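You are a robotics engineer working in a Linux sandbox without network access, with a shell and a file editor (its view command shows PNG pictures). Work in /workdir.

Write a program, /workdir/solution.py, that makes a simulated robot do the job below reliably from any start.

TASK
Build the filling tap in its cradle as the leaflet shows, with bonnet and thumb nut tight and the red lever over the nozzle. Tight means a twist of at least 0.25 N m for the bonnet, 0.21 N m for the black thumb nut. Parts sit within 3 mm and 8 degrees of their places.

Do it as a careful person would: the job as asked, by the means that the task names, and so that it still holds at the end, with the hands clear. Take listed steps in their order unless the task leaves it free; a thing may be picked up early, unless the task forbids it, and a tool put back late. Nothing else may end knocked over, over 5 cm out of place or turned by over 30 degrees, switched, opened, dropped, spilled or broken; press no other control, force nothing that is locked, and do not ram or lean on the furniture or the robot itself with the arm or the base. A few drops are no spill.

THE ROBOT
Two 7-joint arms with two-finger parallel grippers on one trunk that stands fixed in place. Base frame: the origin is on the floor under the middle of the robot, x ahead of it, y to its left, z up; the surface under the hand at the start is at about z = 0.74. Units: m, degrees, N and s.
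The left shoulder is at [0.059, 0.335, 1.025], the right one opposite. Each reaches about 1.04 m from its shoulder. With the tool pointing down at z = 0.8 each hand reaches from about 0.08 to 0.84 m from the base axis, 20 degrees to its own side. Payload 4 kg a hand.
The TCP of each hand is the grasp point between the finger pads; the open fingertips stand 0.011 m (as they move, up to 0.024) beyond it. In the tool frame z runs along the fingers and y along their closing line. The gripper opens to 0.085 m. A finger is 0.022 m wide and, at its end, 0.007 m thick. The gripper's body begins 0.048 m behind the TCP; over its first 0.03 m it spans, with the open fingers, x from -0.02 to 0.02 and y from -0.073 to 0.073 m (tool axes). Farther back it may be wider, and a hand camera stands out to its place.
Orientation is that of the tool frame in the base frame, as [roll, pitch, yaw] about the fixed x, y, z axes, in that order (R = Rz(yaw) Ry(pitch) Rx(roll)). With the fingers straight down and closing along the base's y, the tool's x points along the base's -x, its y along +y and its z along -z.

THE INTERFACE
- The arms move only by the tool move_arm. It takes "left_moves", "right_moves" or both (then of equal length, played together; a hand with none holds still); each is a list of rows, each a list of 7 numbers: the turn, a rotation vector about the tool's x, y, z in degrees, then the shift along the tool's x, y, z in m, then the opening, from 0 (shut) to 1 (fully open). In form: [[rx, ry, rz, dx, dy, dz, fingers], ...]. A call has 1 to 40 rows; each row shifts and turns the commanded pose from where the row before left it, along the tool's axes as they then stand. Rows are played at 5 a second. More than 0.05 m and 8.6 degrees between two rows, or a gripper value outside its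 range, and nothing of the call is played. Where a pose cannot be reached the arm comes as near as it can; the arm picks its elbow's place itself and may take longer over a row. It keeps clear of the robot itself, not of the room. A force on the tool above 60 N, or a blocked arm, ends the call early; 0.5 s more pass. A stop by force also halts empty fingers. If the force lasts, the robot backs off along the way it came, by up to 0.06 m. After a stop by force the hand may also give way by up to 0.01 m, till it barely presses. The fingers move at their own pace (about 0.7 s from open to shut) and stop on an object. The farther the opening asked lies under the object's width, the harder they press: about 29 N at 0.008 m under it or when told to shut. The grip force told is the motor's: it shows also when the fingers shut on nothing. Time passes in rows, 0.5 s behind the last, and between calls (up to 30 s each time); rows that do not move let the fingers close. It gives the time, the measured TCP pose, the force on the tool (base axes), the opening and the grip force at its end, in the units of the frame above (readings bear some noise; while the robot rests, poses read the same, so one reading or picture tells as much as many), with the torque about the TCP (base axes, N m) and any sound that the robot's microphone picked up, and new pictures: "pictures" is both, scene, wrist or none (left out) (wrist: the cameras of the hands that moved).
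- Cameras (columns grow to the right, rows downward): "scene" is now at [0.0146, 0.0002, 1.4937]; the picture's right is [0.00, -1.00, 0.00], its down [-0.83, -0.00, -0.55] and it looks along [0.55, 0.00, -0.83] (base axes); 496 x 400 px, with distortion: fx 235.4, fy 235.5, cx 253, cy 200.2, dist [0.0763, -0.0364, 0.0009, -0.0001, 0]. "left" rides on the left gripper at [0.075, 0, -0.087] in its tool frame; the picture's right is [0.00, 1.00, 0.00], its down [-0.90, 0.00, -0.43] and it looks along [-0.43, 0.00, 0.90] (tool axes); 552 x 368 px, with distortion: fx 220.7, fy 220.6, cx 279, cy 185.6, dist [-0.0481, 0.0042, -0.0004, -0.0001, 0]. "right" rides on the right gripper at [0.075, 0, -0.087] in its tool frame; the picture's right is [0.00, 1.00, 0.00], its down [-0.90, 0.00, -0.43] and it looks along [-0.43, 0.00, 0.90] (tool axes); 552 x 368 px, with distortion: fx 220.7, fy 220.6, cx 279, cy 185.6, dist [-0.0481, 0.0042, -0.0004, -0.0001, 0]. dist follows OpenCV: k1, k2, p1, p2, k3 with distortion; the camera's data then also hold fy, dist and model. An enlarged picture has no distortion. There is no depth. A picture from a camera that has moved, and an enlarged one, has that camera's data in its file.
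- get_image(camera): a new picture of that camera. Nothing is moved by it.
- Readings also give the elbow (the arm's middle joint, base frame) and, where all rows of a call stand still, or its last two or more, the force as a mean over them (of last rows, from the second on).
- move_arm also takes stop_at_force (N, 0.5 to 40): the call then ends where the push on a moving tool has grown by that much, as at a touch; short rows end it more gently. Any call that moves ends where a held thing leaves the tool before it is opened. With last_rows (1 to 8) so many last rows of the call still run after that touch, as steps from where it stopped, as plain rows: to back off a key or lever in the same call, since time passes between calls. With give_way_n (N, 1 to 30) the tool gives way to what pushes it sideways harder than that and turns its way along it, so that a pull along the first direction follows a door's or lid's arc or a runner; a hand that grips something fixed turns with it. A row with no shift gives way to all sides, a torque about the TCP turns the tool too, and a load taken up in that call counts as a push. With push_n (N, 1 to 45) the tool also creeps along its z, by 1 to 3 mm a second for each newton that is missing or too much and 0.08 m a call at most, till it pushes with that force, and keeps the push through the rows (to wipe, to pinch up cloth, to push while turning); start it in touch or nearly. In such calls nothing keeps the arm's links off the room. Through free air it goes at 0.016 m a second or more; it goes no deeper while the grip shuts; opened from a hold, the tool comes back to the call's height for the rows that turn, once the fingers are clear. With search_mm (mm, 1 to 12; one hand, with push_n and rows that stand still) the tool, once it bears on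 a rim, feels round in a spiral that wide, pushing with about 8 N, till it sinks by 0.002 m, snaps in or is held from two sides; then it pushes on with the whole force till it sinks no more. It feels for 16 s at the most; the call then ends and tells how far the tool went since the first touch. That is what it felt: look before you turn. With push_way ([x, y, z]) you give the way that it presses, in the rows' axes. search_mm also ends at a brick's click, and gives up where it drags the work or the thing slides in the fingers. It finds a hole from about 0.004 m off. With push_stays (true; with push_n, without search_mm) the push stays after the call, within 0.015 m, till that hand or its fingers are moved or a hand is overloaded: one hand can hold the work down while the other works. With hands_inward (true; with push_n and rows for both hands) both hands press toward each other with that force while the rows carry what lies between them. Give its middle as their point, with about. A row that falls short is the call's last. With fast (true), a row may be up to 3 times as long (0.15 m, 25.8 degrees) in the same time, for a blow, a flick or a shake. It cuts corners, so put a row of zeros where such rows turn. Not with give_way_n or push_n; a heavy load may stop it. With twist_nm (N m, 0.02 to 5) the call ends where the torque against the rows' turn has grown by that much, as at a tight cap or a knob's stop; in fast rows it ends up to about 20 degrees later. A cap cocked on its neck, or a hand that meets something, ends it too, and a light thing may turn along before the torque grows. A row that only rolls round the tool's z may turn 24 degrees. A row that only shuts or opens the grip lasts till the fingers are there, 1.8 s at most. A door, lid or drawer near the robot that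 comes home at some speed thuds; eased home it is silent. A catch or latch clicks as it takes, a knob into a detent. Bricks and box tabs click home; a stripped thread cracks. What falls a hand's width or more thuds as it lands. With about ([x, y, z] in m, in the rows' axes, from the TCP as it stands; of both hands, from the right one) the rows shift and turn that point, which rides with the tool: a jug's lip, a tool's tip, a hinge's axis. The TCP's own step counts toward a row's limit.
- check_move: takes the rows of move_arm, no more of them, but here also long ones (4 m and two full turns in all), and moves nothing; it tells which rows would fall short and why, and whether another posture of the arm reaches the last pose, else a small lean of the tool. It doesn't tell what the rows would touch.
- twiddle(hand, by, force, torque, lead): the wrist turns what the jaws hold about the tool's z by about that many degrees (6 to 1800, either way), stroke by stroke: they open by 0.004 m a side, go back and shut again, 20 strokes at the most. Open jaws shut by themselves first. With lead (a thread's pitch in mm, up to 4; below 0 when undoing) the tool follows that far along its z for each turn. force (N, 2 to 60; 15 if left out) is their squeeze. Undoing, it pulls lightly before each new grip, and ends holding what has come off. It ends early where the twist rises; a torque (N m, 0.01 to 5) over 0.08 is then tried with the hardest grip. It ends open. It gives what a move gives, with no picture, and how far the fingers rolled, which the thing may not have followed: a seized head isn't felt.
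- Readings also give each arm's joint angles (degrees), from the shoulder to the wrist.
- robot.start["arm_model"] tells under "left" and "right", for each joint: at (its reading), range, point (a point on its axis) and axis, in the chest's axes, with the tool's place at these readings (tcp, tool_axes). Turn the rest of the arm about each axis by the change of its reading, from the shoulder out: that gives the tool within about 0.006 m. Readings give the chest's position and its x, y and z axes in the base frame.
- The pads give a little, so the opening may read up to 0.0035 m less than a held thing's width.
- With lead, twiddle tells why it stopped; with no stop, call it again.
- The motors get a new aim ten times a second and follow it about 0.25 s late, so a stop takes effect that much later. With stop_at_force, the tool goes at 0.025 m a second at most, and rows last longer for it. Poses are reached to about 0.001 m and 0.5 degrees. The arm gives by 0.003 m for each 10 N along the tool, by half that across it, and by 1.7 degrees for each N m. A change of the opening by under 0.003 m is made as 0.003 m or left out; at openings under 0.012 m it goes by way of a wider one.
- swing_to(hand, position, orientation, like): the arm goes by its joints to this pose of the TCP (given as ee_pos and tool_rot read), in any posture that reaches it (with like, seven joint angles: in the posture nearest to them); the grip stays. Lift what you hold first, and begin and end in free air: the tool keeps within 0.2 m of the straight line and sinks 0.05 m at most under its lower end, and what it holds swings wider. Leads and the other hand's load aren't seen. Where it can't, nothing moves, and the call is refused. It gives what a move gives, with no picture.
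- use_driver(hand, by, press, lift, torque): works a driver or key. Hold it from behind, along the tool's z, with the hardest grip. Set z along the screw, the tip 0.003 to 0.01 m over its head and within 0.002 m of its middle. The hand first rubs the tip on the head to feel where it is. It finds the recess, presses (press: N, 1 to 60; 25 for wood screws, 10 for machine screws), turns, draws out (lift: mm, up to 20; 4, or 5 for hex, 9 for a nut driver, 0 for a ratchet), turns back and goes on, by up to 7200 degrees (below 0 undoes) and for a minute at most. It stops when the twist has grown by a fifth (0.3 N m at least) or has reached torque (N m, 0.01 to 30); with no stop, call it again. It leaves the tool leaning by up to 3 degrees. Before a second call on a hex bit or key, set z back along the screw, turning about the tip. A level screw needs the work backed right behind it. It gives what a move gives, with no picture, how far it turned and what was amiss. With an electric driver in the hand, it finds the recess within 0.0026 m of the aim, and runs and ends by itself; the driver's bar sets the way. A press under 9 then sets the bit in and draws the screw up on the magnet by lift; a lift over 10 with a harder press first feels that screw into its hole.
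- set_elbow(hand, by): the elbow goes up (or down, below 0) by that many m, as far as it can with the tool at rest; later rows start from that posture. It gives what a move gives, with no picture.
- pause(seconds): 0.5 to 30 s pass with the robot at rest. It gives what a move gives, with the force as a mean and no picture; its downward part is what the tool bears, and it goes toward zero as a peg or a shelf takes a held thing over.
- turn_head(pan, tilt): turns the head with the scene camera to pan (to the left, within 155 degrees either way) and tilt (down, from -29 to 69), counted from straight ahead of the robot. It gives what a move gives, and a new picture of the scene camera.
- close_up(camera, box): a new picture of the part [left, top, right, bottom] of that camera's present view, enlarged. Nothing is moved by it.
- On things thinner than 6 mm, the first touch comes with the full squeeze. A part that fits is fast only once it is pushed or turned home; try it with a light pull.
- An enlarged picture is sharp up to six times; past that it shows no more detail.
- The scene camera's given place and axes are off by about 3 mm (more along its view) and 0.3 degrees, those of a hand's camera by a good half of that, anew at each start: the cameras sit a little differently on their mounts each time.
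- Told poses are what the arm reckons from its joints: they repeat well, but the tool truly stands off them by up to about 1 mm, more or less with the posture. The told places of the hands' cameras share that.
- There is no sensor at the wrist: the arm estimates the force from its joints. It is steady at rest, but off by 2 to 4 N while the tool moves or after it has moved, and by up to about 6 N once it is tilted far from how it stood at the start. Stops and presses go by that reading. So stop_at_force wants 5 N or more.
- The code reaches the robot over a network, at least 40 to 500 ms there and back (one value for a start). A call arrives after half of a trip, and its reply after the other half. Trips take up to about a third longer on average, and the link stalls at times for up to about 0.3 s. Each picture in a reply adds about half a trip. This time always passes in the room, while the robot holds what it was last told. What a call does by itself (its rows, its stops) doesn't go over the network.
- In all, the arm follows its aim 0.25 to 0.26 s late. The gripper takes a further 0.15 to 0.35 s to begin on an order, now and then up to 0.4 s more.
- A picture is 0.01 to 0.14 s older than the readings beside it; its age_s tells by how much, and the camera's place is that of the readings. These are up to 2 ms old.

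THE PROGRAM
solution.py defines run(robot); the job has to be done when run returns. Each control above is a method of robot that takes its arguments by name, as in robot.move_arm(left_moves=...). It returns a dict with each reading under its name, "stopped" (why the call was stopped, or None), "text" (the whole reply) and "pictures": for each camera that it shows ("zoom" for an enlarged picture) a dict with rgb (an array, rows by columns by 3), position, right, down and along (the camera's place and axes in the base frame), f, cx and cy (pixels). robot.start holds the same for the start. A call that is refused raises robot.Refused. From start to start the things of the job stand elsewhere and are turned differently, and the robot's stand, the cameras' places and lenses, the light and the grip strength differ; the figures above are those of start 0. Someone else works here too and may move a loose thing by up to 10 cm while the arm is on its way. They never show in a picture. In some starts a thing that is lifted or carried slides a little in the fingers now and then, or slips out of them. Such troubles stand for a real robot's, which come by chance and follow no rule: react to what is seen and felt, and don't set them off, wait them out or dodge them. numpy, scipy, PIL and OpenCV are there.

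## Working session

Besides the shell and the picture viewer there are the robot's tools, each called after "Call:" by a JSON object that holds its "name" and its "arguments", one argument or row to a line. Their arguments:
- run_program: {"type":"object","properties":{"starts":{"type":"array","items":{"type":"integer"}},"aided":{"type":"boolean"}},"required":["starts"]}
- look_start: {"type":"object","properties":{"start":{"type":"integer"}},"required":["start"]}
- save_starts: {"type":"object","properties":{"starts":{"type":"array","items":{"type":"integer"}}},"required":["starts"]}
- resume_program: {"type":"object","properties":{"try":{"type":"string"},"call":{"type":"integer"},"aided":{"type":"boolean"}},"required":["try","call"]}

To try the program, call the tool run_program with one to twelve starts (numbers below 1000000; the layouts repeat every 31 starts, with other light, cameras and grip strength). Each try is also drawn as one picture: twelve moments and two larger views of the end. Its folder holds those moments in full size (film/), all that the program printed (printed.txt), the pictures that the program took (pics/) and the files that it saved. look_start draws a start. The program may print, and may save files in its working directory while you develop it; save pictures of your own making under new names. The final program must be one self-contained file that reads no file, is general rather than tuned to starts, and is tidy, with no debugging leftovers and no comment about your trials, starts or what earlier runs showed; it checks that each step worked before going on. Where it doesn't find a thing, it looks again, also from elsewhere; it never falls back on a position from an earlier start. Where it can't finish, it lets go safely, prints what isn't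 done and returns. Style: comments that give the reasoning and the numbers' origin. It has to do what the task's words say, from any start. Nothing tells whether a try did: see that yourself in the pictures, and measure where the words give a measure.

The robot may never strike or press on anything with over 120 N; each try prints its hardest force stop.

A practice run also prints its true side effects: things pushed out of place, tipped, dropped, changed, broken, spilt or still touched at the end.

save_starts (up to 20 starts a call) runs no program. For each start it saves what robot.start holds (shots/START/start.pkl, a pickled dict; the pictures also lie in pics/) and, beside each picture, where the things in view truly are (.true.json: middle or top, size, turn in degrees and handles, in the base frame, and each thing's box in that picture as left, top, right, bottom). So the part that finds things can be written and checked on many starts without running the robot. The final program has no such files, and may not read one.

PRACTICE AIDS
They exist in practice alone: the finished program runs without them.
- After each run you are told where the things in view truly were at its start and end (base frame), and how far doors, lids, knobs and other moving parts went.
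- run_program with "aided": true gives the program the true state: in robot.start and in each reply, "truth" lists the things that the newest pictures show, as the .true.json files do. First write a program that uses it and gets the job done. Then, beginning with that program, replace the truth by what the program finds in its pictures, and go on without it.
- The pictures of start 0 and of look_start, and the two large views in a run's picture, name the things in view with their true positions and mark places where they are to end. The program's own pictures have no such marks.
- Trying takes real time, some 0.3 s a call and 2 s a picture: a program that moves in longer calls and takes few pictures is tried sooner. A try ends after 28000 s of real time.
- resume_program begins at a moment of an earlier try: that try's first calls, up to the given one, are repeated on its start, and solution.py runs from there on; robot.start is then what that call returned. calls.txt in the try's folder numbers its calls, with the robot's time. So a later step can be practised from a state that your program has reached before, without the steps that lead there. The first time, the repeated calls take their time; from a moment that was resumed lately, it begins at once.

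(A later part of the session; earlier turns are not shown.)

Call:
{"name": "run_program", "arguments": {
  "starts": [21,22,23,24,25,26,27,28,29,30]
}}

```text
start 21: the program ran to its end; ended at 1243 s after 572 calls; force stops 0; side effects: none; picture: runs/047_start21/film.png
truly, at the start (base frame, m): seat ring middle [0.567, 0.125, 0.766], turned -90.0 degrees; seat ring middle [0.567, 0.07, 0.766], turned -90.0 degrees; ball stem middle [0.674, 0.153, 0.8], turned -19.0 degrees; bonnet gasket middle [0.736, 0.105, 0.76], turned -90.0 degrees; stem packing middle [0.512, 0.011, 0.755], turned -7.0 degrees; gland collar middle [0.583, 0.018, 0.753], turned -115.0 degrees; lever washer middle [0.561, -0.125, 0.759], turned -90.0 degrees; red lever middle [0.561, -0.243, 0.762], turned -90.0 degrees; bonnet middle [0.767, -0.16, 0.762], turned 2.0 degrees; black thumb nut middle [0.628, -0.251, 0.756], turned 168.0 degrees; valve casting middle [0.661, -0.101, 0.796], turned -90.0 degrees; green work board middle [0.651, -0.1, 0.761], turned -90.0 degrees
truly, at the end (base frame, m): seat ring middle [0.663, -0.101, 0.777], turned -90.0 degrees; seat ring middle [0.663, -0.067, 0.777], turned -90.0 degrees; ball stem middle [0.662, -0.084, 0.806], turned -97.0 degrees; bonnet gasket middle [0.662, -0.084, 0.798], turned -75.0 degrees; stem packing middle [0.662, -0.084, 0.822], turned -8.0 degrees; gland collar middle [0.662, -0.085, 0.83], turned -101.0 degrees; lever washer middle [0.663, -0.085, 0.844], turned -110.0 degrees; red lever middle [0.663, -0.14, 0.838], turned -89.0 degrees; bonnet middle [0.662, -0.084, 0.812], turned 9.0 degrees; black thumb nut middle [0.662, -0.085, 0.852], turned 85.0 degrees
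The bonnet: the fingers met something on their way down.
The bonnet: it turns on and on without getting tight.
The red lever: it slipped out of the fingers.
The tap is built.

start 22: the program ran to its end; ended at 908 s after 407 calls; force stops 0; side effects: none; picture: runs/047_start22/film.png
truly, at the start (base frame, m): seat ring middle [0.567, 0.275, 0.766], turned -90.0 degrees; seat ring middle [0.567, 0.22, 0.766], turned -90.0 degrees; ball stem middle [0.534, 0.09, 0.8], turned 69.0 degrees; bonnet gasket middle [0.736, 0.255, 0.76], turned -90.0 degrees; stem packing middle [0.598, -0.013, 0.755], turned -21.0 degrees; gland collar middle [0.513, 0.188, 0.753], turned 109.0 degrees; lever washer middle [0.561, 0.025, 0.759], turned -90.0 degrees; red lever middle [0.561, -0.093, 0.762], turned -90.0 degrees; bonnet middle [0.774, -0.112, 0.762], turned -70.0 degrees; black thumb nut middle [0.769, 0.031, 0.756], turned -19.0 degrees; valve casting middle [0.661, 0.049, 0.796], turned -90.0 degrees; green work board middle [0.651, 0.05, 0.761], turned -90.0 degrees
truly, at the end (base frame, m): seat ring middle [0.66, 0.047, 0.777], turned -91.0 degrees; seat ring middle [0.662, 0.081, 0.777], turned -91.0 degrees; ball stem middle [0.661, 0.063, 0.806], turned 83.0 degrees; bonnet gasket middle [0.662, 0.064, 0.798], turned -107.0 degrees; stem packing middle [0.661, 0.063, 0.822], turned -71.0 degrees; gland collar middle [0.661, 0.063, 0.83], turned 93.0 degrees; lever washer middle [0.661, 0.063, 0.844], turned -129.0 degrees; red lever middle [0.662, 0.008, 0.838], turned -89.0 degrees; bonnet middle [0.661, 0.064, 0.812], turned -35.0 degrees; black thumb nut middle [0.661, 0.062, 0.852], turned -75.0 degrees; blue water sample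 middle [0.446, -0.695, 0.754], turned -178.0 degrees
The tap is built.

start 23: the program ran to its end; ended at 1048 s after 469 calls; force stops 0; side effects: none; picture: runs/047_start23/film.png
truly, at the start (base frame, m): seat ring middle [0.617, 0.275, 0.766], turned -90.0 degrees; seat ring middle [0.617, 0.22, 0.766], turned -90.0 degrees; ball stem middle [0.565, 0.005, 0.8], turned 142.0 degrees; bonnet gasket middle [0.786, 0.255, 0.76], turned -90.0 degrees; stem packing middle [0.567, 0.312, 0.755], turned -91.0 degrees; gland collar middle [0.566, 0.227, 0.753], turned -119.0 degrees; lever washer middle [0.611, 0.025, 0.759], turned -90.0 degrees; red lever middle [0.611, -0.093, 0.762], turned -90.0 degrees; bonnet middle [0.714, -0.115, 0.762], turned 175.0 degrees; black thumb nut middle [0.804, -0.073, 0.756], turned -166.0 degrees; valve casting middle [0.711, 0.049, 0.796], turned -90.0 degrees; green work board middle [0.701, 0.05, 0.761], turned -90.0 degrees
truly, at the end (base frame, m): seat ring middle [0.711, 0.048, 0.777], turned -91.0 degrees; seat ring middle [0.712, 0.082, 0.777], turned -90.0 degrees; ball stem middle [0.712, 0.065, 0.806], turned 83.0 degrees; bonnet gasket middle [0.712, 0.066, 0.798], turned -89.0 degrees; stem packing middle [0.712, 0.065, 0.822], turned -125.0 degrees; gland collar middle [0.712, 0.065, 0.83], turned -139.0 degrees; lever washer middle [0.712, 0.064, 0.844], turned -130.0 degrees; red lever middle [0.713, 0.01, 0.838], turned -89.0 degrees; bonnet middle [0.711, 0.066, 0.812], turned -154.0 degrees; black thumb nut middle [0.712, 0.065, 0.852], turned 137.0 degrees; blue water sample middle [0.497, -0.695, 0.754], turned -178.0 degrees
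The blue seat ring: it slipped out of the fingers.
The bonnet: it slipped out of the fingers.
The bonnet: it is stiff before it is down.
The tap is built.

start 24: the program ran to its end; ended at 1044 s after 501 calls; force stops 0; side effects: none; picture: runs/047_start24/film.png
truly, at the start (base frame, m): seat ring middle [0.567, 0.225, 0.766], turned -90.0 degrees; seat ring middle [0.567, 0.17, 0.766], turned -90.0 degrees; ball stem middle [0.522, 0.024, 0.8], turned 52.0 degrees; bonnet gasket middle [0.736, 0.205, 0.76], turned -90.0 degrees; stem packing middle [0.534, 0.109, 0.755], turned -19.0 degrees; gland collar middle [0.622, 0.161, 0.753], turned 55.0 degrees; lever washer middle [0.561, -0.025, 0.759], turned -90.0 degrees; red lever middle [0.561, -0.143, 0.762], turned -90.0 degrees; bonnet middle [0.754, -0.092, 0.762], turned -67.0 degrees; black thumb nut middle [0.67, -0.181, 0.756], turned 73.0 degrees; valve casting middle [0.661, -0.001, 0.796], turned -90.0 degrees; green work board middle [0.651, 0.0, 0.761], turned -90.0 degrees
truly, at the end (base frame, m): seat ring middle [0.66, -0.002, 0.777], turned -92.0 degrees; seat ring middle [0.661, 0.032, 0.777], turned -91.0 degrees; ball stem middle [0.661, 0.014, 0.806], turned 83.0 degrees; bonnet gasket middle [0.662, 0.015, 0.798], turned -108.0 degrees; stem packing middle [0.661, 0.014, 0.822], turned -15.0 degrees; gland collar middle [0.661, 0.014, 0.83], turned 106.0 degrees; lever washer middle [0.662, 0.014, 0.844], turned -139.0 degrees; red lever middle [0.663, -0.041, 0.838], turned -89.0 degrees; bonnet middle [0.661, 0.015, 0.812], turned -36.0 degrees; black thumb nut middle [0.662, 0.013, 0.852], turned 5.0 degrees; blue water sample middle [0.446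, -0.745, 0.754], turned -178.0 degrees
The blue seat ring: it slipped out of the fingers.
The blue seat ring: it slipped out of the fingers.
The tap is built.

start 25: the program ran to its end; ended at 916 s after 416 calls; force stops 0; side effects: none; picture: runs/047_start25/film.png
truly, at the start (base frame, m): seat ring middle [0.567, 0.225, 0.766], turned -90.0 degrees; seat ring middle [0.567, 0.17, 0.766], turned -90.0 degrees; ball stem middle [0.647, 0.254, 0.8], turned 40.0 degrees; bonnet gasket middle [0.736, 0.205, 0.76], turned -90.0 degrees; stem packing middle [0.59, 0.034, 0.755], turned -87.0 degrees; gland collar middle [0.536, 0.052, 0.753], turned -70.0 degrees; lever washer middle [0.561, -0.025, 0.759], turned -90.0 degrees; red lever middle [0.561, -0.143, 0.762], turned -90.0 degrees; bonnet middle [0.767, -0.15, 0.762], turned -152.0 degrees; black thumb nut middle [0.767, -0.069, 0.756], turned -158.0 degrees; valve casting middle [0.661, -0.001, 0.796], turned -90.0 degrees; green work board middle [0.651, 0.0, 0.761], turned -90.0 degrees
truly, at the end (base frame, m): seat ring middle [0.662, -0.001, 0.777], turned -90.0 degrees; seat ring middle [0.662, 0.033, 0.777], turned -90.0 degrees; ball stem middle [0.661, 0.015, 0.806], turned 83.0 degrees; bonnet gasket middle [0.662, 0.016, 0.798], turned -107.0 degrees; stem packing middle [0.661, 0.015, 0.822], turned -134.0 degrees; gland collar middle [0.661, 0.015, 0.83], turned -72.0 degrees; lever washer middle [0.661, 0.015, 0.844], turned -151.0 degrees; red lever middle [0.662, -0.04, 0.838], turned -90.0 degrees; bonnet middle [0.661, 0.016, 0.812], turned -97.0 degrees; black thumb nut middle [0.661, 0.014, 0.852], turned 149.0 degrees; blue water sample middle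 [0.447, -0.745, 0.754], turned -178.0 degrees
The tap is built.

start 26: the program ran to its end; ended at 1143 s after 479 calls; force stops 0; side effects: none; picture: runs/047_start26/film.png
truly, at the start (base frame, m): seat ring middle [0.517, 0.275, 0.766], turned -90.0 degrees; seat ring middle [0.517, 0.22, 0.766], turned -90.0 degrees; ball stem middle [0.567, 0.303, 0.8], turned 14.0 degrees; bonnet gasket middle [0.686, 0.255, 0.76], turned -90.0 degrees; stem packing middle [0.463, 0.313, 0.755], turned 33.0 degrees; gland collar middle [0.486, 0.058, 0.753], turned -4.0 degrees; lever washer middle [0.511, 0.025, 0.759], turned -90.0 degrees; red lever middle [0.511, -0.093, 0.762], turned -90.0 degrees; bonnet middle [0.698, -0.066, 0.762], turned -170.0 degrees; black thumb nut middle [0.668, -0.137, 0.756], turned 37.0 degrees; valve casting middle [0.611, 0.049, 0.796], turned -90.0 degrees; green work board middle [0.601, 0.05, 0.761], turned -90.0 degrees
truly, at the end (base frame, m): seat ring middle [0.612, 0.047, 0.777], turned -90.0 degrees; seat ring middle [0.612, 0.081, 0.777], turned -91.0 degrees; ball stem middle [0.612, 0.063, 0.806], turned -97.0 degrees; bonnet gasket middle [0.613, 0.064, 0.798], turned -122.0 degrees; stem packing middle [0.612, 0.063, 0.822], turned -119.0 degrees; gland collar middle [0.612, 0.063, 0.83], turned -81.0 degrees; lever washer middle [0.612, 0.063, 0.844], turned -152.0 degrees; red lever middle [0.613, 0.008, 0.838], turned -89.0 degrees; bonnet middle [0.612, 0.064, 0.812], turned -156.0 degrees; black thumb nut middle [0.612, 0.063, 0.852], turned -5.0 degrees; blue water sample middle [0.396, -0.695, 0.754], turned -178.0 degrees
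The yellow packing: it is not where it was seen before.
The yellow packing: it is not where it was seen before.
The yellow packing: it is not where it was seen before.
The tap is built.

start 27: the program ran to its end; ended at 1323 s after 609 calls; force stops 0; side effects: none; picture: runs/047_start27/film.png
truly, at the start (base frame, m): seat ring middle [0.517, 0.175, 0.766], turned -90.0 degrees; seat ring middle [0.517, 0.12, 0.766], turned -90.0 degrees; ball stem middle [0.612, 0.217, 0.8], turned 138.0 degrees; bonnet gasket middle [0.686, 0.155, 0.76], turned -90.0 degrees; stem packing middle [0.567, -0.174, 0.755], turned -81.0 degrees; gland collar middle [0.554, -0.224, 0.753], turned 113.0 degrees; lever washer middle [0.511, -0.075, 0.759], turned -90.0 degrees; red lever middle [0.511, -0.193, 0.762], turned -90.0 degrees; bonnet middle [0.646, -0.239, 0.762], turned -113.0 degrees; black thumb nut middle [0.747, -0.236, 0.753], turned -97.0 degrees; valve casting middle [0.611, -0.051, 0.796], turned -90.0 degrees; green work board middle [0.601, -0.05, 0.761], turned -90.0 degrees
truly, at the end (base frame, m): seat ring middle [0.612, -0.052, 0.777], turned -90.0 degrees; seat ring middle [0.612, -0.018, 0.777], turned -89.0 degrees; ball stem middle [0.611, -0.035, 0.806], turned 91.0 degrees; bonnet gasket middle [0.612, -0.035, 0.798], turned -121.0 degrees; stem packing middle [0.611, -0.035, 0.822], turned -142.0 degrees; gland collar middle [0.611, -0.035, 0.83], turned 120.0 degrees; lever washer middle [0.612, -0.036, 0.845], turned -106.0 degrees; red lever middle [0.612, -0.09, 0.831], turned -89.0 degrees; bonnet middle [0.611, -0.035, 0.812], turned -95.0 degrees; black thumb nut middle [0.749, -0.236, 0.752], turned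 -98.0 degrees
The yellow packing: it slipped out of the fingers.
The yellow packing: the fingers closed to 0 mm, not to 20 mm.
The black thumb nut: the fingers closed to 0 mm, not to 30 mm.
The black thumb nut: it is not where it was seen before.
The black thumb nut: the fingers closed to 0 mm, not to 30 mm.
The black thumb nut: it is not where it was seen before.
The black thumb nut: it is not where it was seen before.
The black thumb nut: the fingers closed to 0 mm, not to 30 mm.
The black thumb nut: it is not where it was seen before.
The black thumb nut: it is not to be felt where it was seen.
The black thumb nut: the fingers closed to 0 mm, not to 30 mm.
The black thumb nut: it is not where it was seen before.
The black thumb nut: it is not where it was seen before.
The black thumb nut: it is not where it was seen before.
The tap is not finished: the black thumb nut is not as it should be. Parts that are not in it: black thumb nut.

start 28: the program ran to its end; ended at 991 s after 478 calls; force stops 0; side effects: none; picture: runs/047_start28/film.png
truly, at the start (base frame, m): seat ring middle [0.567, 0.275, 0.766], turned -90.0 degrees; seat ring middle [0.567, 0.22, 0.766], turned -90.0 degrees; ball stem middle [0.646, 0.309, 0.8], turned 114.0 degrees; bonnet gasket middle [0.736, 0.255, 0.76], turned -90.0 degrees; stem packing middle [0.523, 0.3, 0.755], turned -80.0 degrees; gland collar middle [0.587, 0.033, 0.753], turned 114.0 degrees; lever washer middle [0.561, 0.025, 0.759], turned -90.0 degrees; red lever middle [0.561, -0.093, 0.762], turned -90.0 degrees; bonnet middle [0.757, 0.145, 0.762], turned -116.0 degrees; black thumb nut middle [0.628, -0.087, 0.756], turned -85.0 degrees
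truly, at the end (base frame, m): seat ring middle [0.662, 0.08, 0.777], turned -91.0 degrees; seat ring middle [0.662, 0.046, 0.777], turned -91.0 degrees; ball stem middle [0.661, 0.063, 0.806], turned 83.0 degrees; bonnet gasket middle [0.662, 0.063, 0.798], turned -104.0 degrees; stem packing middle [0.662, 0.063, 0.822], turned 177.0 degrees; gland collar middle [0.662, 0.063, 0.83], turned 79.0 degrees; lever washer middle [0.661, 0.062, 0.844], turned -129.0 degrees; red lever middle [0.662, 0.007, 0.838], turned -89.0 degrees; bonnet middle [0.661, 0.063, 0.812], turned -95.0 degrees; black thumb nut middle [0.661, 0.062, 0.852], turned 147.0 degrees; blue water sample middle [0.447, -0.695, 0.754], turned -178.0 degrees
The bonnet: the fingers closed to 0 mm, not to 44 mm.
The yellow packing: it slipped out of the fingers.
The tap is built.

start 29: the program ran to its end; ended at 995 s after 471 calls; force stops 0; side effects: none; picture: runs/047_start29/film.png
truly, at the start (base frame, m): seat ring middle [0.567, 0.125, 0.766], turned -90.0 degrees; seat ring middle [0.567, 0.07, 0.766], turned -90.0 degrees; ball stem middle [0.61, 0.168, 0.8], turned 145.0 degrees; bonnet gasket middle [0.736, 0.105, 0.76], turned -90.0 degrees; stem packing middle [0.716, 0.168, 0.755], turned 59.0 degrees; gland collar middle [0.528, -0.273, 0.753], turned -72.0 degrees; lever washer middle [0.561, -0.125, 0.759], turned -90.0 degrees; red lever middle [0.561, -0.243, 0.762], turned -90.0 degrees; bonnet middle [0.778, -0.071, 0.762], turned -179.0 degrees; black thumb nut middle [0.652, -0.285, 0.756], turned 51.0 degrees; valve casting middle [0.661, -0.101, 0.796], turned -90.0 degrees; green work board middle [0.651, -0.1, 0.761], turned -90.0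 degrees
truly, at the end (base frame, m): seat ring middle [0.662, -0.103, 0.777], turned -91.0 degrees; seat ring middle [0.662, -0.068, 0.777], turned -91.0 degrees; ball stem middle [0.661, -0.086, 0.806], turned 82.0 degrees; bonnet gasket middle [0.662, -0.086, 0.798], turned -69.0 degrees; stem packing middle [0.661, -0.086, 0.822], turned 99.0 degrees; gland collar middle [0.661, -0.086, 0.83], turned -44.0 degrees; lever washer middle [0.662, -0.086, 0.844], turned -102.0 degrees; red lever middle [0.662, -0.141, 0.838], turned -89.0 degrees; bonnet middle [0.661, -0.086, 0.812], turned -156.0 degrees; black thumb nut middle [0.662, -0.087, 0.852], turned -6.0 degrees
The bonnet: it slipped out of the fingers.
The red lever: it slipped out of the fingers.
The tap is built.

start 30: the program ran to its end; ended at 1014 s after 484 calls; force stops 0; side effects: none; picture: runs/047_start30/film.png
truly, at the start (base frame, m): seat ring middle [0.567, 0.275, 0.766], turned -90.0 degrees; seat ring middle [0.567, 0.22, 0.766], turned -90.0 degrees; ball stem middle [0.587, 0.142, 0.8], turned -57.0 degrees; bonnet gasket middle [0.736, 0.255, 0.76], turned -90.0 degrees; stem packing middle [0.577, 0.318, 0.755], turned 176.0 degrees; gland collar middle [0.527, -0.054, 0.753], turned -150.0 degrees; lever washer middle [0.561, 0.025, 0.759], turned -90.0 degrees; red lever middle [0.561, -0.093, 0.762], turned -90.0 degrees; bonnet middle [0.741, 0.104, 0.762], turned 178.0 degrees; black thumb nut middle [0.785, 0.03, 0.756], turned -161.0 degrees; valve casting middle [0.661, 0.049, 0.796], turned -90.0 degrees; green work board middle [0.651, 0.05, 0.761], turned -90.0 degrees; tap leaflet middle [0.92, -0.006, 0.873], turned -89.0 degrees
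truly, at the end (base frame, m): seat ring middle [0.663, 0.081, 0.777], turned -91.0 degrees; seat ring middle [0.662, 0.048, 0.777], turned -90.0 degrees; ball stem middle [0.661, 0.064, 0.806], turned -97.0 degrees; bonnet gasket middle [0.662, 0.064, 0.798], turned -105.0 degrees; stem packing middle [0.662, 0.064, 0.822], turned -165.0 degrees; gland collar middle [0.662, 0.064, 0.83], turned -172.0 degrees; lever washer middle [0.662, 0.063, 0.844], turned -134.0 degrees; red lever middle [0.662, 0.008, 0.838], turned -89.0 degrees; bonnet middle [0.662, 0.064, 0.812], turned 85.0 degrees; black thumb nut middle [0.661, 0.063, 0.852], turned 106.0 degrees; blue water sample middle [0.446, -0.695, 0.754], turned -178.0 degrees
The yellow packing: it slipped out of the fingers.
The brown collar: it slipped out of the fingers.
The black thumb nut: it slipped out of the fingers.
The tap is built.
```

```bash
cd /workdir
ls runs/047_start27 runs/047_start27/pics | head -30; ls runs/047_start27/pics | wc -l; sed -n '425,470p' runs/047_start27/calls.txt | cut -c1-200
```

```text
runs/047_start27:
calls.txt
film
film.png
pics
printed.txt
solution.py

runs/047_start27/pics:
000_left.json
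000_left.png
000_right.json
000_right.png
000_scene.json
000_scene.png
005_scene.json
005_scene.png
006_zoom.json
006_zoom.png
007_zoom.json
007_zoom.png
010_zoom.json
010_zoom.png
012_zoom.json
012_zoom.png
015_zoom.json
015_zoom.png
024_zoom.json
024_zoom.png
027_zoom.json
390
425 948.8 s move_arm
426 951.0 s move_arm
427 952.2 s move_arm
428 952.5 s close_up
429 955.9 s move_arm
430 956.2 s close_up
431 959.4 s move_arm
432 959.7 s close_up
433 963.4 s move_arm
434 964.7 s turn_head
435 965.2 s close_up
436 965.7 s close_up
437 969.0 s move_arm
438 969.3 s close_up
439 972.4 s move_arm
440 972.7 s close_up
441 975.8 s move_arm
442 976.1 s close_up
443 979.4 s move_arm
444 980.7 s turn_head
445 981.2 s close_up
446 981.7 s close_up
447 984.7 s move_arm
448 985.0 s close_up
449 988.6 s move_arm
450 989.0 s close_up
451 992.2 s move_arm
452 992.5 s close_up
453 993.4 s close_up
454 997.9 s move_arm
455 998.2 s close_up
456 1001.4 s move_arm
457 1001.7 s close_up
458 1002.7 s close_up
459 1006.1 s move_arm
460 1010.9 s move_arm
461 1017.1 s move_arm
462 1018.3 s move_arm
463 1025.3 s move_arm
464 1027.1 s move_arm
465 1029.6 s move_arm
466 1034.2 s move_arm
467 1036.4 s move_arm
468 1036.7 s close_up
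469 1041.7 s move_arm
470 1042.0 s close_up
```

View /workdir/runs/047_start27/film.png

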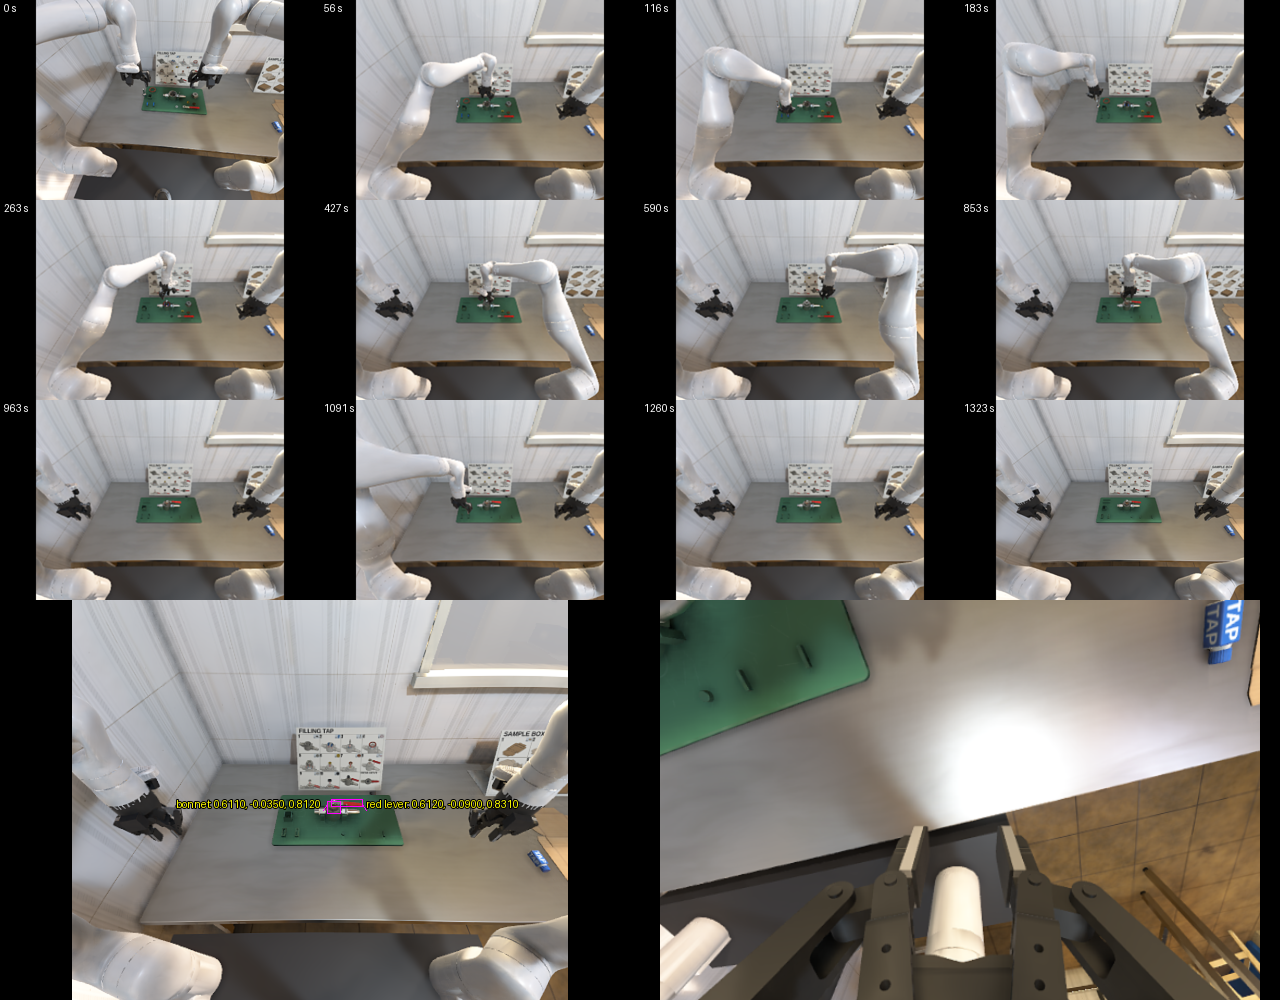

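```bash
cd /workdir && cmp solution.py /tmp/solution_047.py && echo same && wc -l src/*.py && ls runs/047_start27 && ls runs/047_start27/pics | head -60 && cat runs/047_start27/printed.txt
```

```text
same
  123 src/1_head.py
  285 src/2_seeing.py
  258 src/3_parts.py
  233 src/4_arm.py
  827 src/5_job.py
 1726 total
calls.txt
film
film.png
pics
printed.txt
solution.py
000_left.json
000_left.png
000_right.json
000_right.png
000_scene.json
000_scene.png
005_scene.json
005_scene.png
006_zoom.json
006_zoom.png
007_zoom.json
007_zoom.png
010_zoom.json
010_zoom.png
012_zoom.json
012_zoom.png
015_zoom.json
015_zoom.png
024_zoom.json
024_zoom.png
027_zoom.json
027_zoom.png
029_zoom.json
029_zoom.png
038_zoom.json
038_zoom.png
039_zoom.json
039_zoom.png
040_zoom.json
040_zoom.png
043_zoom.json
043_zoom.png
045_zoom.json
045_zoom.png
046_zoom.json
046_zoom.png
054_zoom.json
054_zoom.png
055_zoom.json
055_zoom.png
064_zoom.json
064_zoom.png
067_zoom.json
067_zoom.png
069_zoom.json
069_zoom.png
071_zoom.json
071_zoom.png
073_zoom.json
073_zoom.png
080_zoom.json
080_zoom.png
081_zoom.json
081_zoom.png
090_zoom.json
090_zoom.png
092_zoom.json
092_zoom.png
094_zoom.json
094_zoom.png
The yellow packing: it slipped out of the fingers.
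The yellow packing: the fingers closed to 0 mm, not to 20 mm.
The black thumb nut: the fingers closed to 0 mm, not to 30 mm.
The black thumb nut: it is not where it was seen before.
The black thumb nut: the fingers closed to 0 mm, not to 30 mm.
The black thumb nut: it is not where it was seen before.
The black thumb nut: it is not where it was seen before.
The black thumb nut: the fingers closed to 0 mm, not to 30 mm.
The black thumb nut: it is not where it was seen before.
The black thumb nut: it is not to be felt where it was seen.
The black thumb nut: the fingers closed to 0 mm, not to 30 mm.
The black thumb nut: it is not where it was seen before.
The black thumb nut: it is not where it was seen before.
The black thumb nut: it is not where it was seen before.
The tap is not finished: the black thumb nut is not as it should be. Parts that are not in it: black thumb nut.
```

```bash
cd /workdir && cat src/1_head.py src/2_*.py
```

```text
"""Builds the filling tap in its cradle, in the leaflet's order.

Lengths are in mm and angles in degrees. A pose is a 4 x 4 matrix in the robot's base frame.
The "site" is the frame of the work board: its origin lies on the board's top under the middle
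of the casting's bowl, x runs along the nozzle, y toward the leaflet and z up. The sizes of the
parts and fixtures were measured in enlarged pictures; where they stand is found anew each time.
"""
from contextlib import suppress
from dataclasses import dataclass
from itertools import islice

import cv2
import numpy as np
from numpy.linalg import inv, norm
from scipy.spatial.transform import Rotation


class Trouble(Exception):
    """A step did not work out; the text says what was seen or felt."""


class Blocked(Trouble):
    """There is no way for a hand to get at something."""


# ---------------------------------------------------------------------------- geometry

def pose(x=0., y=0., z=0., yaw=0., pitch=0., roll=0.):
    """The pose with this shift and the turn Rz(yaw) Ry(pitch) Rx(roll); arrays give many poses."""
    values = np.stack(np.broadcast_arrays(x, y, z, yaw, pitch, roll), -1).astype(float)
    flat = values.reshape(-1, 6)
    result = np.tile(np.eye(4), (len(flat), 1, 1))
    result[:, :3, :3] = Rotation.from_euler("ZYX", flat[:, 3:], degrees=True).as_matrix()
    result[:, :3, 3] = flat[:, :3]
    return result.reshape(values.shape[:-1] + (4, 4))


def carry(poses, points):
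    """Points given in a pose's own frame, in the frame outside it."""
    return points @ np.swapaxes(poses[..., :3, :3], -1, -2) + poses[..., None, :3, 3]


def raised(poses, by):
    return pose(z=by) @ poses


def turned(start, vector):
    """The pose turned about its own origin by a rotation vector in the outer frame."""
    result = start.copy()
    result[:3, :3] = Rotation.from_rotvec(vector, degrees=True).as_matrix() @ start[:3, :3]
    return result


def difference(start, end):
    """The rotation vector and the shift that lead from one pose to another, in the first's axes."""
    step = inv(start) @ end
    return Rotation.from_matrix(step[:3, :3]).as_rotvec(degrees=True), step[:3, 3]


def wrap(angle, period=360.):
    return (angle + period / 2) % period - period / 2


def bearing(vector):
    return np.degrees(np.arctan2(vector[..., 1], vector[..., 0]))


def yaw_of(poses):
    return bearing(poses[..., :3, 0])


def tilt_of(poses):
    return np.degrees(np.arccos(np.clip(poses[..., 2, 2], -1, 1)))


def unit(vectors):
    return vectors / np.maximum(norm(vectors, axis=-1, keepdims=True), 1e-9)


def grid(*axes):
    """Every combination of the values, one per row."""
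    return np.stack(np.meshgrid(*axes, indexing="ij"), -1).reshape(-1, len(axes))


def span(low, high, step):
    """Even steps of at most this size from low to high, both included."""
    return np.linspace(low, high, int(np.ceil((high - low) / step)) + 1)


# Solids are functions that give the distance of points from them, below 0 inside. They tell both
# what hides an edge from a camera and what a hand would run into.

def block(xs, ys, zs, yaw=0.):
    low, high = np.sort([xs, ys, zs]).T
    axes = pose(yaw=yaw)[:3, :3]
    return lambda points: (abs(points @ axes - (low + high) / 2) - (high - low) / 2).max(-1)


def tube(radius, bottom, top, bore=-np.inf, at=(0., 0.)):
    def distance(points):
        out = norm(points[..., :2] - at, axis=-1)
        return np.maximum(np.maximum(out - radius, bore - out),
                          np.maximum(points[..., 2] - top, bottom - points[..., 2]))
    return distance


def union(solids):
    return lambda points: np.min([solid(points) for solid in solids], axis=0)


def bounded(solid, middle, radius):
    """The same solid, quicker: far from the circle that it stands in, that circle will do."""
    def distance(points):
        result = norm(points[..., :2] - middle, axis=-1) - radius
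        near = result < 15
        result[near] = solid(points[near])
        return result
    return distance


def placed(solid, where):
    back = inv(where)
    return lambda points: solid(points @ back[:3, :3].T + back[:3, 3])


# ---------------------------------------------------------------------------- seeing
#
# Everything is found the same way: the edges of its known shape are drawn into the picture for
# many trial poses, and the pose whose edges lie best on the picture's edges wins. Edges hold up
# under any light, also on polished metal; colour only helps to tell the parts apart.

TABLE_GUESS = 740.  # the table's height as told; each hand feels for the true one
CLUTTER = .25       # the score that mere clutter reaches near a given place
SEEN = .33          # the score from which a fit counts
FOUND = .38         # the same for the best fit in a whole picture, where there is more clutter to choose from
CERTAIN = .6        # the score that nothing but the thing itself reaches


def circle(radius, z, where=np.eye(4)):
    """Points of a sharp edge, each with the edge's direction."""
    angles = span(0, 2 * np.pi, min(1.5 / radius, .25))[1:]
    out = np.c_[np.cos(angles), np.sin(angles), 0 * angles]
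    return np.c_[carry(where, radius * out + [0, 0, z]), np.cross([0, 0, 1], out) @ where[:3, :3].T]


def stroke(*corners, step=1.5):
    """The same for straight edges from corner to corner."""
    pieces = []
    for start, end in zip(np.array(corners[:-1], float), np.array(corners[1:], float)):
        points = start + span(0, 1, step / norm(end - start))[1:-1, None] * (end - start)
        pieces.append(np.c_[points, np.tile(unit(end - start), (len(points), 1))])
    return np.vstack(pieces)


def rectangle(xs, ys, z, step=1.5):
    return stroke(*[(xs[i], ys[j], z) for i, j in ((0, 0), (1, 0), (1, 1), (0, 1), (0, 0))], step=step)


def barrel(radius, bottom, top, step=2.):
    """Points of a round face, each with its normal. Those seen at a graze form its outline."""
    angles, heights = grid(np.radians(np.arange(0, 360, 5)), span(bottom, top, step)).T
    out = np.c_[np.cos(angles), np.sin(angles), 0 * angles]
    return np.c_[radius * out + np.outer(heights, [0, 0, 1]), out]


def sphere(radius, count=1500):
    heights, angles = np.linspace(-1, 1, count), np.arange(count) * np.pi * (3 - np.sqrt(5))
    out = np.c_[np.sqrt(1 - heights[:, None] ** 2) * np.c_[np.cos(angles), np.sin(angles)], heights]
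    return np.c_[radius * out, out]


class Shape:
    """What a thing looks like: sharp edges, round faces, its body, and spots of its colour."""

    def __init__(self, edges, faces=(), solids=(), colour=None, spots=()):
        self.edges = np.vstack(edges)
        self.faces = np.vstack([np.empty((0, 6)), *faces])
        self.solid = union(solids)
        self.colour = colour
        self.spots = np.vstack([np.empty((0, 3)), *[spot[:, :3] for spot in spots]])
        self.points = np.vstack([self.edges, self.faces[::5]])[:, :3]
        self.radius = norm(self.points, axis=1).max()


# Ranges of hue (degrees), saturation and brightness, wide enough for a colour cast and for glare.
# Polished steel takes on the colour of what it mirrors.
COLOURS = {"green": ((85, 185), (.2, 1), (.05, 1)),
           "blue": ((195, 240), (.45, 1), (.12, 1)),
           "yellow": ((36, 72), (.45, 1), (.15, 1)),
           "brown": ((8, 40), (.5, 1), (.12, 1)),
           "red": ((-25, 20), (.3, 1), (.15, 1)),
           "black": ((0, 360), (0, .4), (0, .5)),
           "steel": ((0, 360), (0, .65), (.12, 1)),
           "mirror": ((0, 360), (0, .65), (.12, 1))}      # steel that shows an image of the room
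GREY = ("steel", "black")       # much else has these colours too


def camera_pose(picture):
    """A picture's camera as a pose: x to the right, y down and z along the view."""
    result = np.eye(4)
    axes = np.array([picture["right"], picture["down"], picture["along"]]).T
    result[:3, :3] = Rotation.from_matrix(axes).as_matrix()
    result[:3, 3] = 1000 * np.array(picture["position"])
    return result


def close_up(robot, name, lens, camera, points, margin):
    """Enlarges the part of a camera's view that holds these points, and a margin in mm round them.
    Enlarged pictures have no distortion."""
    local = carry(inv(camera), np.reshape(points, (-1, 3)))
    pixels = lens["f"] * local[:, :2] / local[:, 2:] + [lens["cx"], lens["cy"]]
    size = np.array(lens["rgb"].shape[1::-1])
    needed = np.ptp(pixels, axis=0) + 2 * margin * lens["f"] / local[:, 2].mean()
    half = size / 2 * np.clip((needed / size).max(), 1 / 6, 1)      # sharp up to 6 times
    middle = np.clip((pixels.min(0) + pixels.max(0)) / 2, half, size - half)
    box = np.rint(np.r_[middle - half, middle + half]).astype(int).tolist()
    return robot.close_up(camera=name, box=box)["pictures"]["zoom"]


class View:
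    """An enlarged picture with its camera, and the solids that may stand in front of things."""

    def __init__(self, picture, error=0., screens=()):
        camera = camera_pose(picture)
        self.axes, self.eye = camera[:3, :3], camera[:3, 3] + error
        self.f, self.middle = picture["f"], np.array([picture["cx"], picture["cy"]])
        self.rgb = picture["rgb"].astype(np.float32)
        self.size = np.array(self.rgb.shape[1::-1])
        self.screens = list(screens)
        self.maps = {}

    def pixels(self, points):
        local = (points - self.eye) @ self.axes
        return local[..., :2] / local[..., 2:] * self.f + self.middle

    def on_level(self, pixels, z):
        """The points at height z that these pixels show."""
        rays = np.c_[(pixels - self.middle) / self.f, np.ones(len(pixels))] @ self.axes.T
        return self.eye + rays * ((z - self.eye[2]) / rays[:, 2])[:, None]

    def pixel_size(self, point):
        return (point - self.eye) @ self.axes[:, 2] / self.f

    def mask(self, colour):
        if colour not in self.maps:
            hue, saturation, value = cv2.split(cv2.cvtColor(
                cv2.GaussianBlur(self.rgb, (0, 0), 1) / 255, cv2.COLOR_RGB2HSV))
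            hues, saturations, values = COLOURS[colour]
            inside = (((hue - hues[0]) % 360 <= hues[1] - hues[0])
                      & (saturations[0] <= saturation) & (saturation <= saturations[1])
                      & (values[0] <= value) & (value <= values[1]))
            if colour != "green":
                inside &= self.mask("green") == 0
            if colour == "mirror":
                inside &= self.detail() > .3
            self.maps[colour] = inside.astype(np.float32)
        return self.maps[colour]

    def detail(self):
        """The share of the 16 mm round each pixel that is filled with edges of mixed directions. It is 0.4
        to 0.7 on a polished ball and under 0.2 on plain faces and straight edges. An edge counts in full
        from a change in brightness of 8 % a mm."""
        size = self.pixel_size(self.on_level(self.size[None] / 2, TABLE_GUESS)[0])
        image = cv2.GaussianBlur(np.log(self.rgb.mean(-1) + 20), (0, 0), .75 / size)
        slope = (cv2.Sobel(image, -1, 1, 0) + 1j * cv2.Sobel(image, -1, 0, 1)) / (8 * size)
        field = (slope / np.maximum(abs(slope), .08)) ** 2
        means = cv2.blur(np.dstack([abs(field), field.real, field.imag]), (int(16 / size) + 1,) * 2)
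        return means[..., 0] - norm(means[..., 1:], axis=-1)

    def edge_map(self, blur):
        """Each pixel's edge as a vector at twice its angle, so that light-to-dark and
        dark-to-light count alike. Its length is near 1 on any edge that stands out of the grain."""
        if blur not in self.maps:
            image = cv2.GaussianBlur(np.log(self.rgb + 20), (0, 0), blur)
            field = ((cv2.Sobel(image, -1, 1, 0) + 1j * cv2.Sobel(image, -1, 0, 1)) ** 2).sum(-1)
            strength = np.sqrt(abs(field)).astype(np.float32)
            nearby = cv2.dilate(strength, np.ones((2 * int(1.5 * blur + 1) + 1,) * 2))
            field /= strength * (nearby + 2.5 * np.median(strength)) + 1e-9
            self.maps[blur] = np.dstack([field.real, field.imag]).astype(np.float32)
        return self.maps[blur]

    @staticmethod
    def sample(image, pixels):
        """The image's values at a table of pixels, 0 outside it."""
        pixels = pixels.astype(np.float32)
        return np.hstack([cv2.remap(image, pixels[:, first:first + 30000], None, cv2.INTER_LINEAR)
                          for first in range(0, pixels.shape[1], 30000)])

    @staticmethod
    def rays(points, eye):
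        """Points along the lines of sight: on their first 100 mm, and where a hand's fingers may be."""
        way = unit(eye - points)[:, None]
        left = np.minimum(np.arange(50., 150, 4)[:, None], norm(eye - points, axis=1)[:, None, None] - .5)
        return np.hstack([points[:, None] + way * np.r_[.5, 1:12, 12:100:2.5][:, None], eye - way * left])

    def unscreened(self, points):
        rays = self.rays(points, self.eye)
        return np.all([(screen(rays) > 0).all(1) for screen in self.screens] + [np.full(len(rays), True)], 0)

    def own_outline(self, shape, where):
        """The edges that the shape would show in this pose with nothing else in the way."""
        eye = carry(inv(where), self.eye[None])
        points, normals = shape.faces[:, :3], shape.faces[:, 3:]
        toward = unit(eye - points)
        grazing = abs((toward * normals).sum(1)) < .044     # half the 5 degrees between a barrel's points
        edges = np.vstack([shape.edges, np.c_[points, unit(np.cross(normals, toward))][grazing]])
        return edges[(shape.solid(self.rays(edges[:, :3], eye)) > -.15).all(1)]

    def outline(self, shape, where):
        edges = self.own_outline(shape, where)
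        return edges[self.unscreened(carry(where, edges[:, :3]))]

    def shown(self, shape, where):
        """The share of the shape's outline that lies in the picture with nothing in front of it."""
        pixels = self.pixels(carry(where, self.outline(shape, where)[:, :3]))
        return ((0 < pixels) & (pixels < self.size)).all(1).sum() / max(len(self.own_outline(shape, where)), 1)

    def agreement(self, edges, poses, blur):
        """For each pose and edge point: 1 on a like edge of the picture, about 0 elsewhere."""
        at = self.pixels(carry(poses, edges[:, :3]))
        x, y = np.moveaxis(unit(self.pixels(carry(poses, edges[:, :3] + edges[:, 3:])) - at), -1, 0)
        found = self.sample(self.edge_map(blur), at)
        return found[..., 0] * (y * y - x * x) - found[..., 1] * 2 * x * y

    def coloured(self, shape, where, colour=None):
        """The share of the shape's unscreened spots that have this colour, or else its own."""
        spots = carry(where, shape.spots)
        pixels = self.pixels(spots[self.unscreened(spots)])
        return float(self.sample(self.mask(colour or shape.colour), pixels[None]).mean()) if len(pixels) else 0.


def fit(views, shape, guess, spread, frame=None):
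    """The best pose near a guess, and its score from 0 to 1. The spread gives how far x, y, z,
    yaw, pitch and roll may differ, in a frame that stands upright in the guess unless it is given.

    A wide draw on blurred edges picks the right hill; differential evolution then climbs it on
    ever sharper ones."""
    rng = np.random.default_rng(0)
    spread = np.array(spread, float)
    frame = pose(*guess[:3, 3]) if frame is None else frame
    rest = inv(frame) @ guess
    crowd = rng.uniform(-1, 1, (min(12 * 5 ** np.count_nonzero(spread), 3000), 6))
    crowd[0] = 0
    best, counts = guess, []
    for smear in (.6, .25, 0):    # mm
        seen = [(view, view.outline(shape, best),
                 round(max(smear / view.pixel_size(best[:3, 3]), 1.) * 2) / 2) for view in views]
        seen = [entry for entry in seen if len(entry[1]) > 10]
        if not seen:
            return guess, 0.
        counts.append(sum(len(edges) for _, edges, _ in seen))

        def rate(trials):
            poses = frame @ pose(*(trials * spread).T) @ rest
            return np.hstack([view.agreement(edges, poses, blur) for view, edges, blur in seen]).mean(1)

        scores = rate(crowd)
        order = np.argsort(-scores)[:40]
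        crowd, scores = crowd[order], scores[order]
        for _ in range(20):
            leaders = np.argsort(-scores)[rng.integers(6, size=len(crowd))]
            one, other = rng.integers(len(crowd), size=(2, len(crowd)))
            trials = np.clip(crowd + .6 * (crowd[leaders] - crowd) + .7 * (crowd[one] - crowd[other]), -1, 1)
            new = rate(trials)
            crowd[new > scores], scores[new > scores] = trials[new > scores], new[new > scores]
        winner = crowd[scores.argmax()]
        best = frame @ pose(*winner * spread) @ rest
        crowd = np.clip(winner + rng.normal(size=(200, 6)) * rng.uniform(0, .15, (200, 1)), -1, 1)
        crowd[0] = winner
    # A pose that hides behind something must not win on the few edges that are left of it.
    return best, float(scores.max()) * min(1.5 * counts[-1] / counts[0], 1)


def refit(views, shape, guess, likely, possible, slack, frame=None):
    """A fit within the likely spread, unless one within the possible spread is clearly better and
    lies over slack mm from it. The narrow fit is the more exact, as pictures say little about depth."""
    near, near_score = fit(views, shape, guess, likely, frame)
    far, far_score = fit(views, shape, guess, possible, frame)
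    apart = placed(shape.solid, near)(carry(far, shape.points)).max()
    return far if far_score > near_score + .06 and apart > slack else near, max(near_score, far_score)


def scan(view, shape, colour, rests, allowed):
    """The likeliest places of a shape anywhere in a picture, best first. The rests are the ways
    it may lie, as poses at their heights; allowed tells at which points."""
    found = []
    for rest in rests:
        height = rest[2, 3]
        size = view.pixel_size(view.on_level(view.size[None] / 2, height)[0])
        blur = float(np.clip(round(2.4 / size) / 2, 1.5, 8))     # about 1.2 mm
        pixels = grid(*[np.arange(0, side, 1.5 * blur) for side in view.size])
        points = view.on_level(pixels, height)
        keep = np.flatnonzero(allowed(points, rest))
        spots = shape.spots[::len(shape.spots) // 8] @ rest[:3, :3].T
        for spot in spots[:2], spots:      # two spots weed out most places
            if len(keep):
                shares = view.sample(view.mask(colour), view.pixels(points[keep] + spot[:, None]))
                keep = keep[shares.mean(0) > .4]
        tiles = (3 * pixels[keep] // view.size) @ [1, 3]     # the outline differs over the picture
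        for tile in np.unique(tiles):
            poses = np.tile(rest, ((tiles == tile).sum(), 1, 1))
            poses[:, :3, 3] = points[keep[tiles == tile]]
            edges = view.own_outline(shape, poses.mean(0))
            for count, best in (24, 100), (len(edges), 1):
                scores = view.agreement(edges[np.linspace(0, len(edges) - 1, count).astype(int)], poses, blur).mean(1)
                poses = poses[np.argsort(-scores)[:best]]
            found.append((scores.max(), poses[0]))
    return [where for score, where in sorted(found, key=lambda entry: -entry[0]) if score > .2]
```

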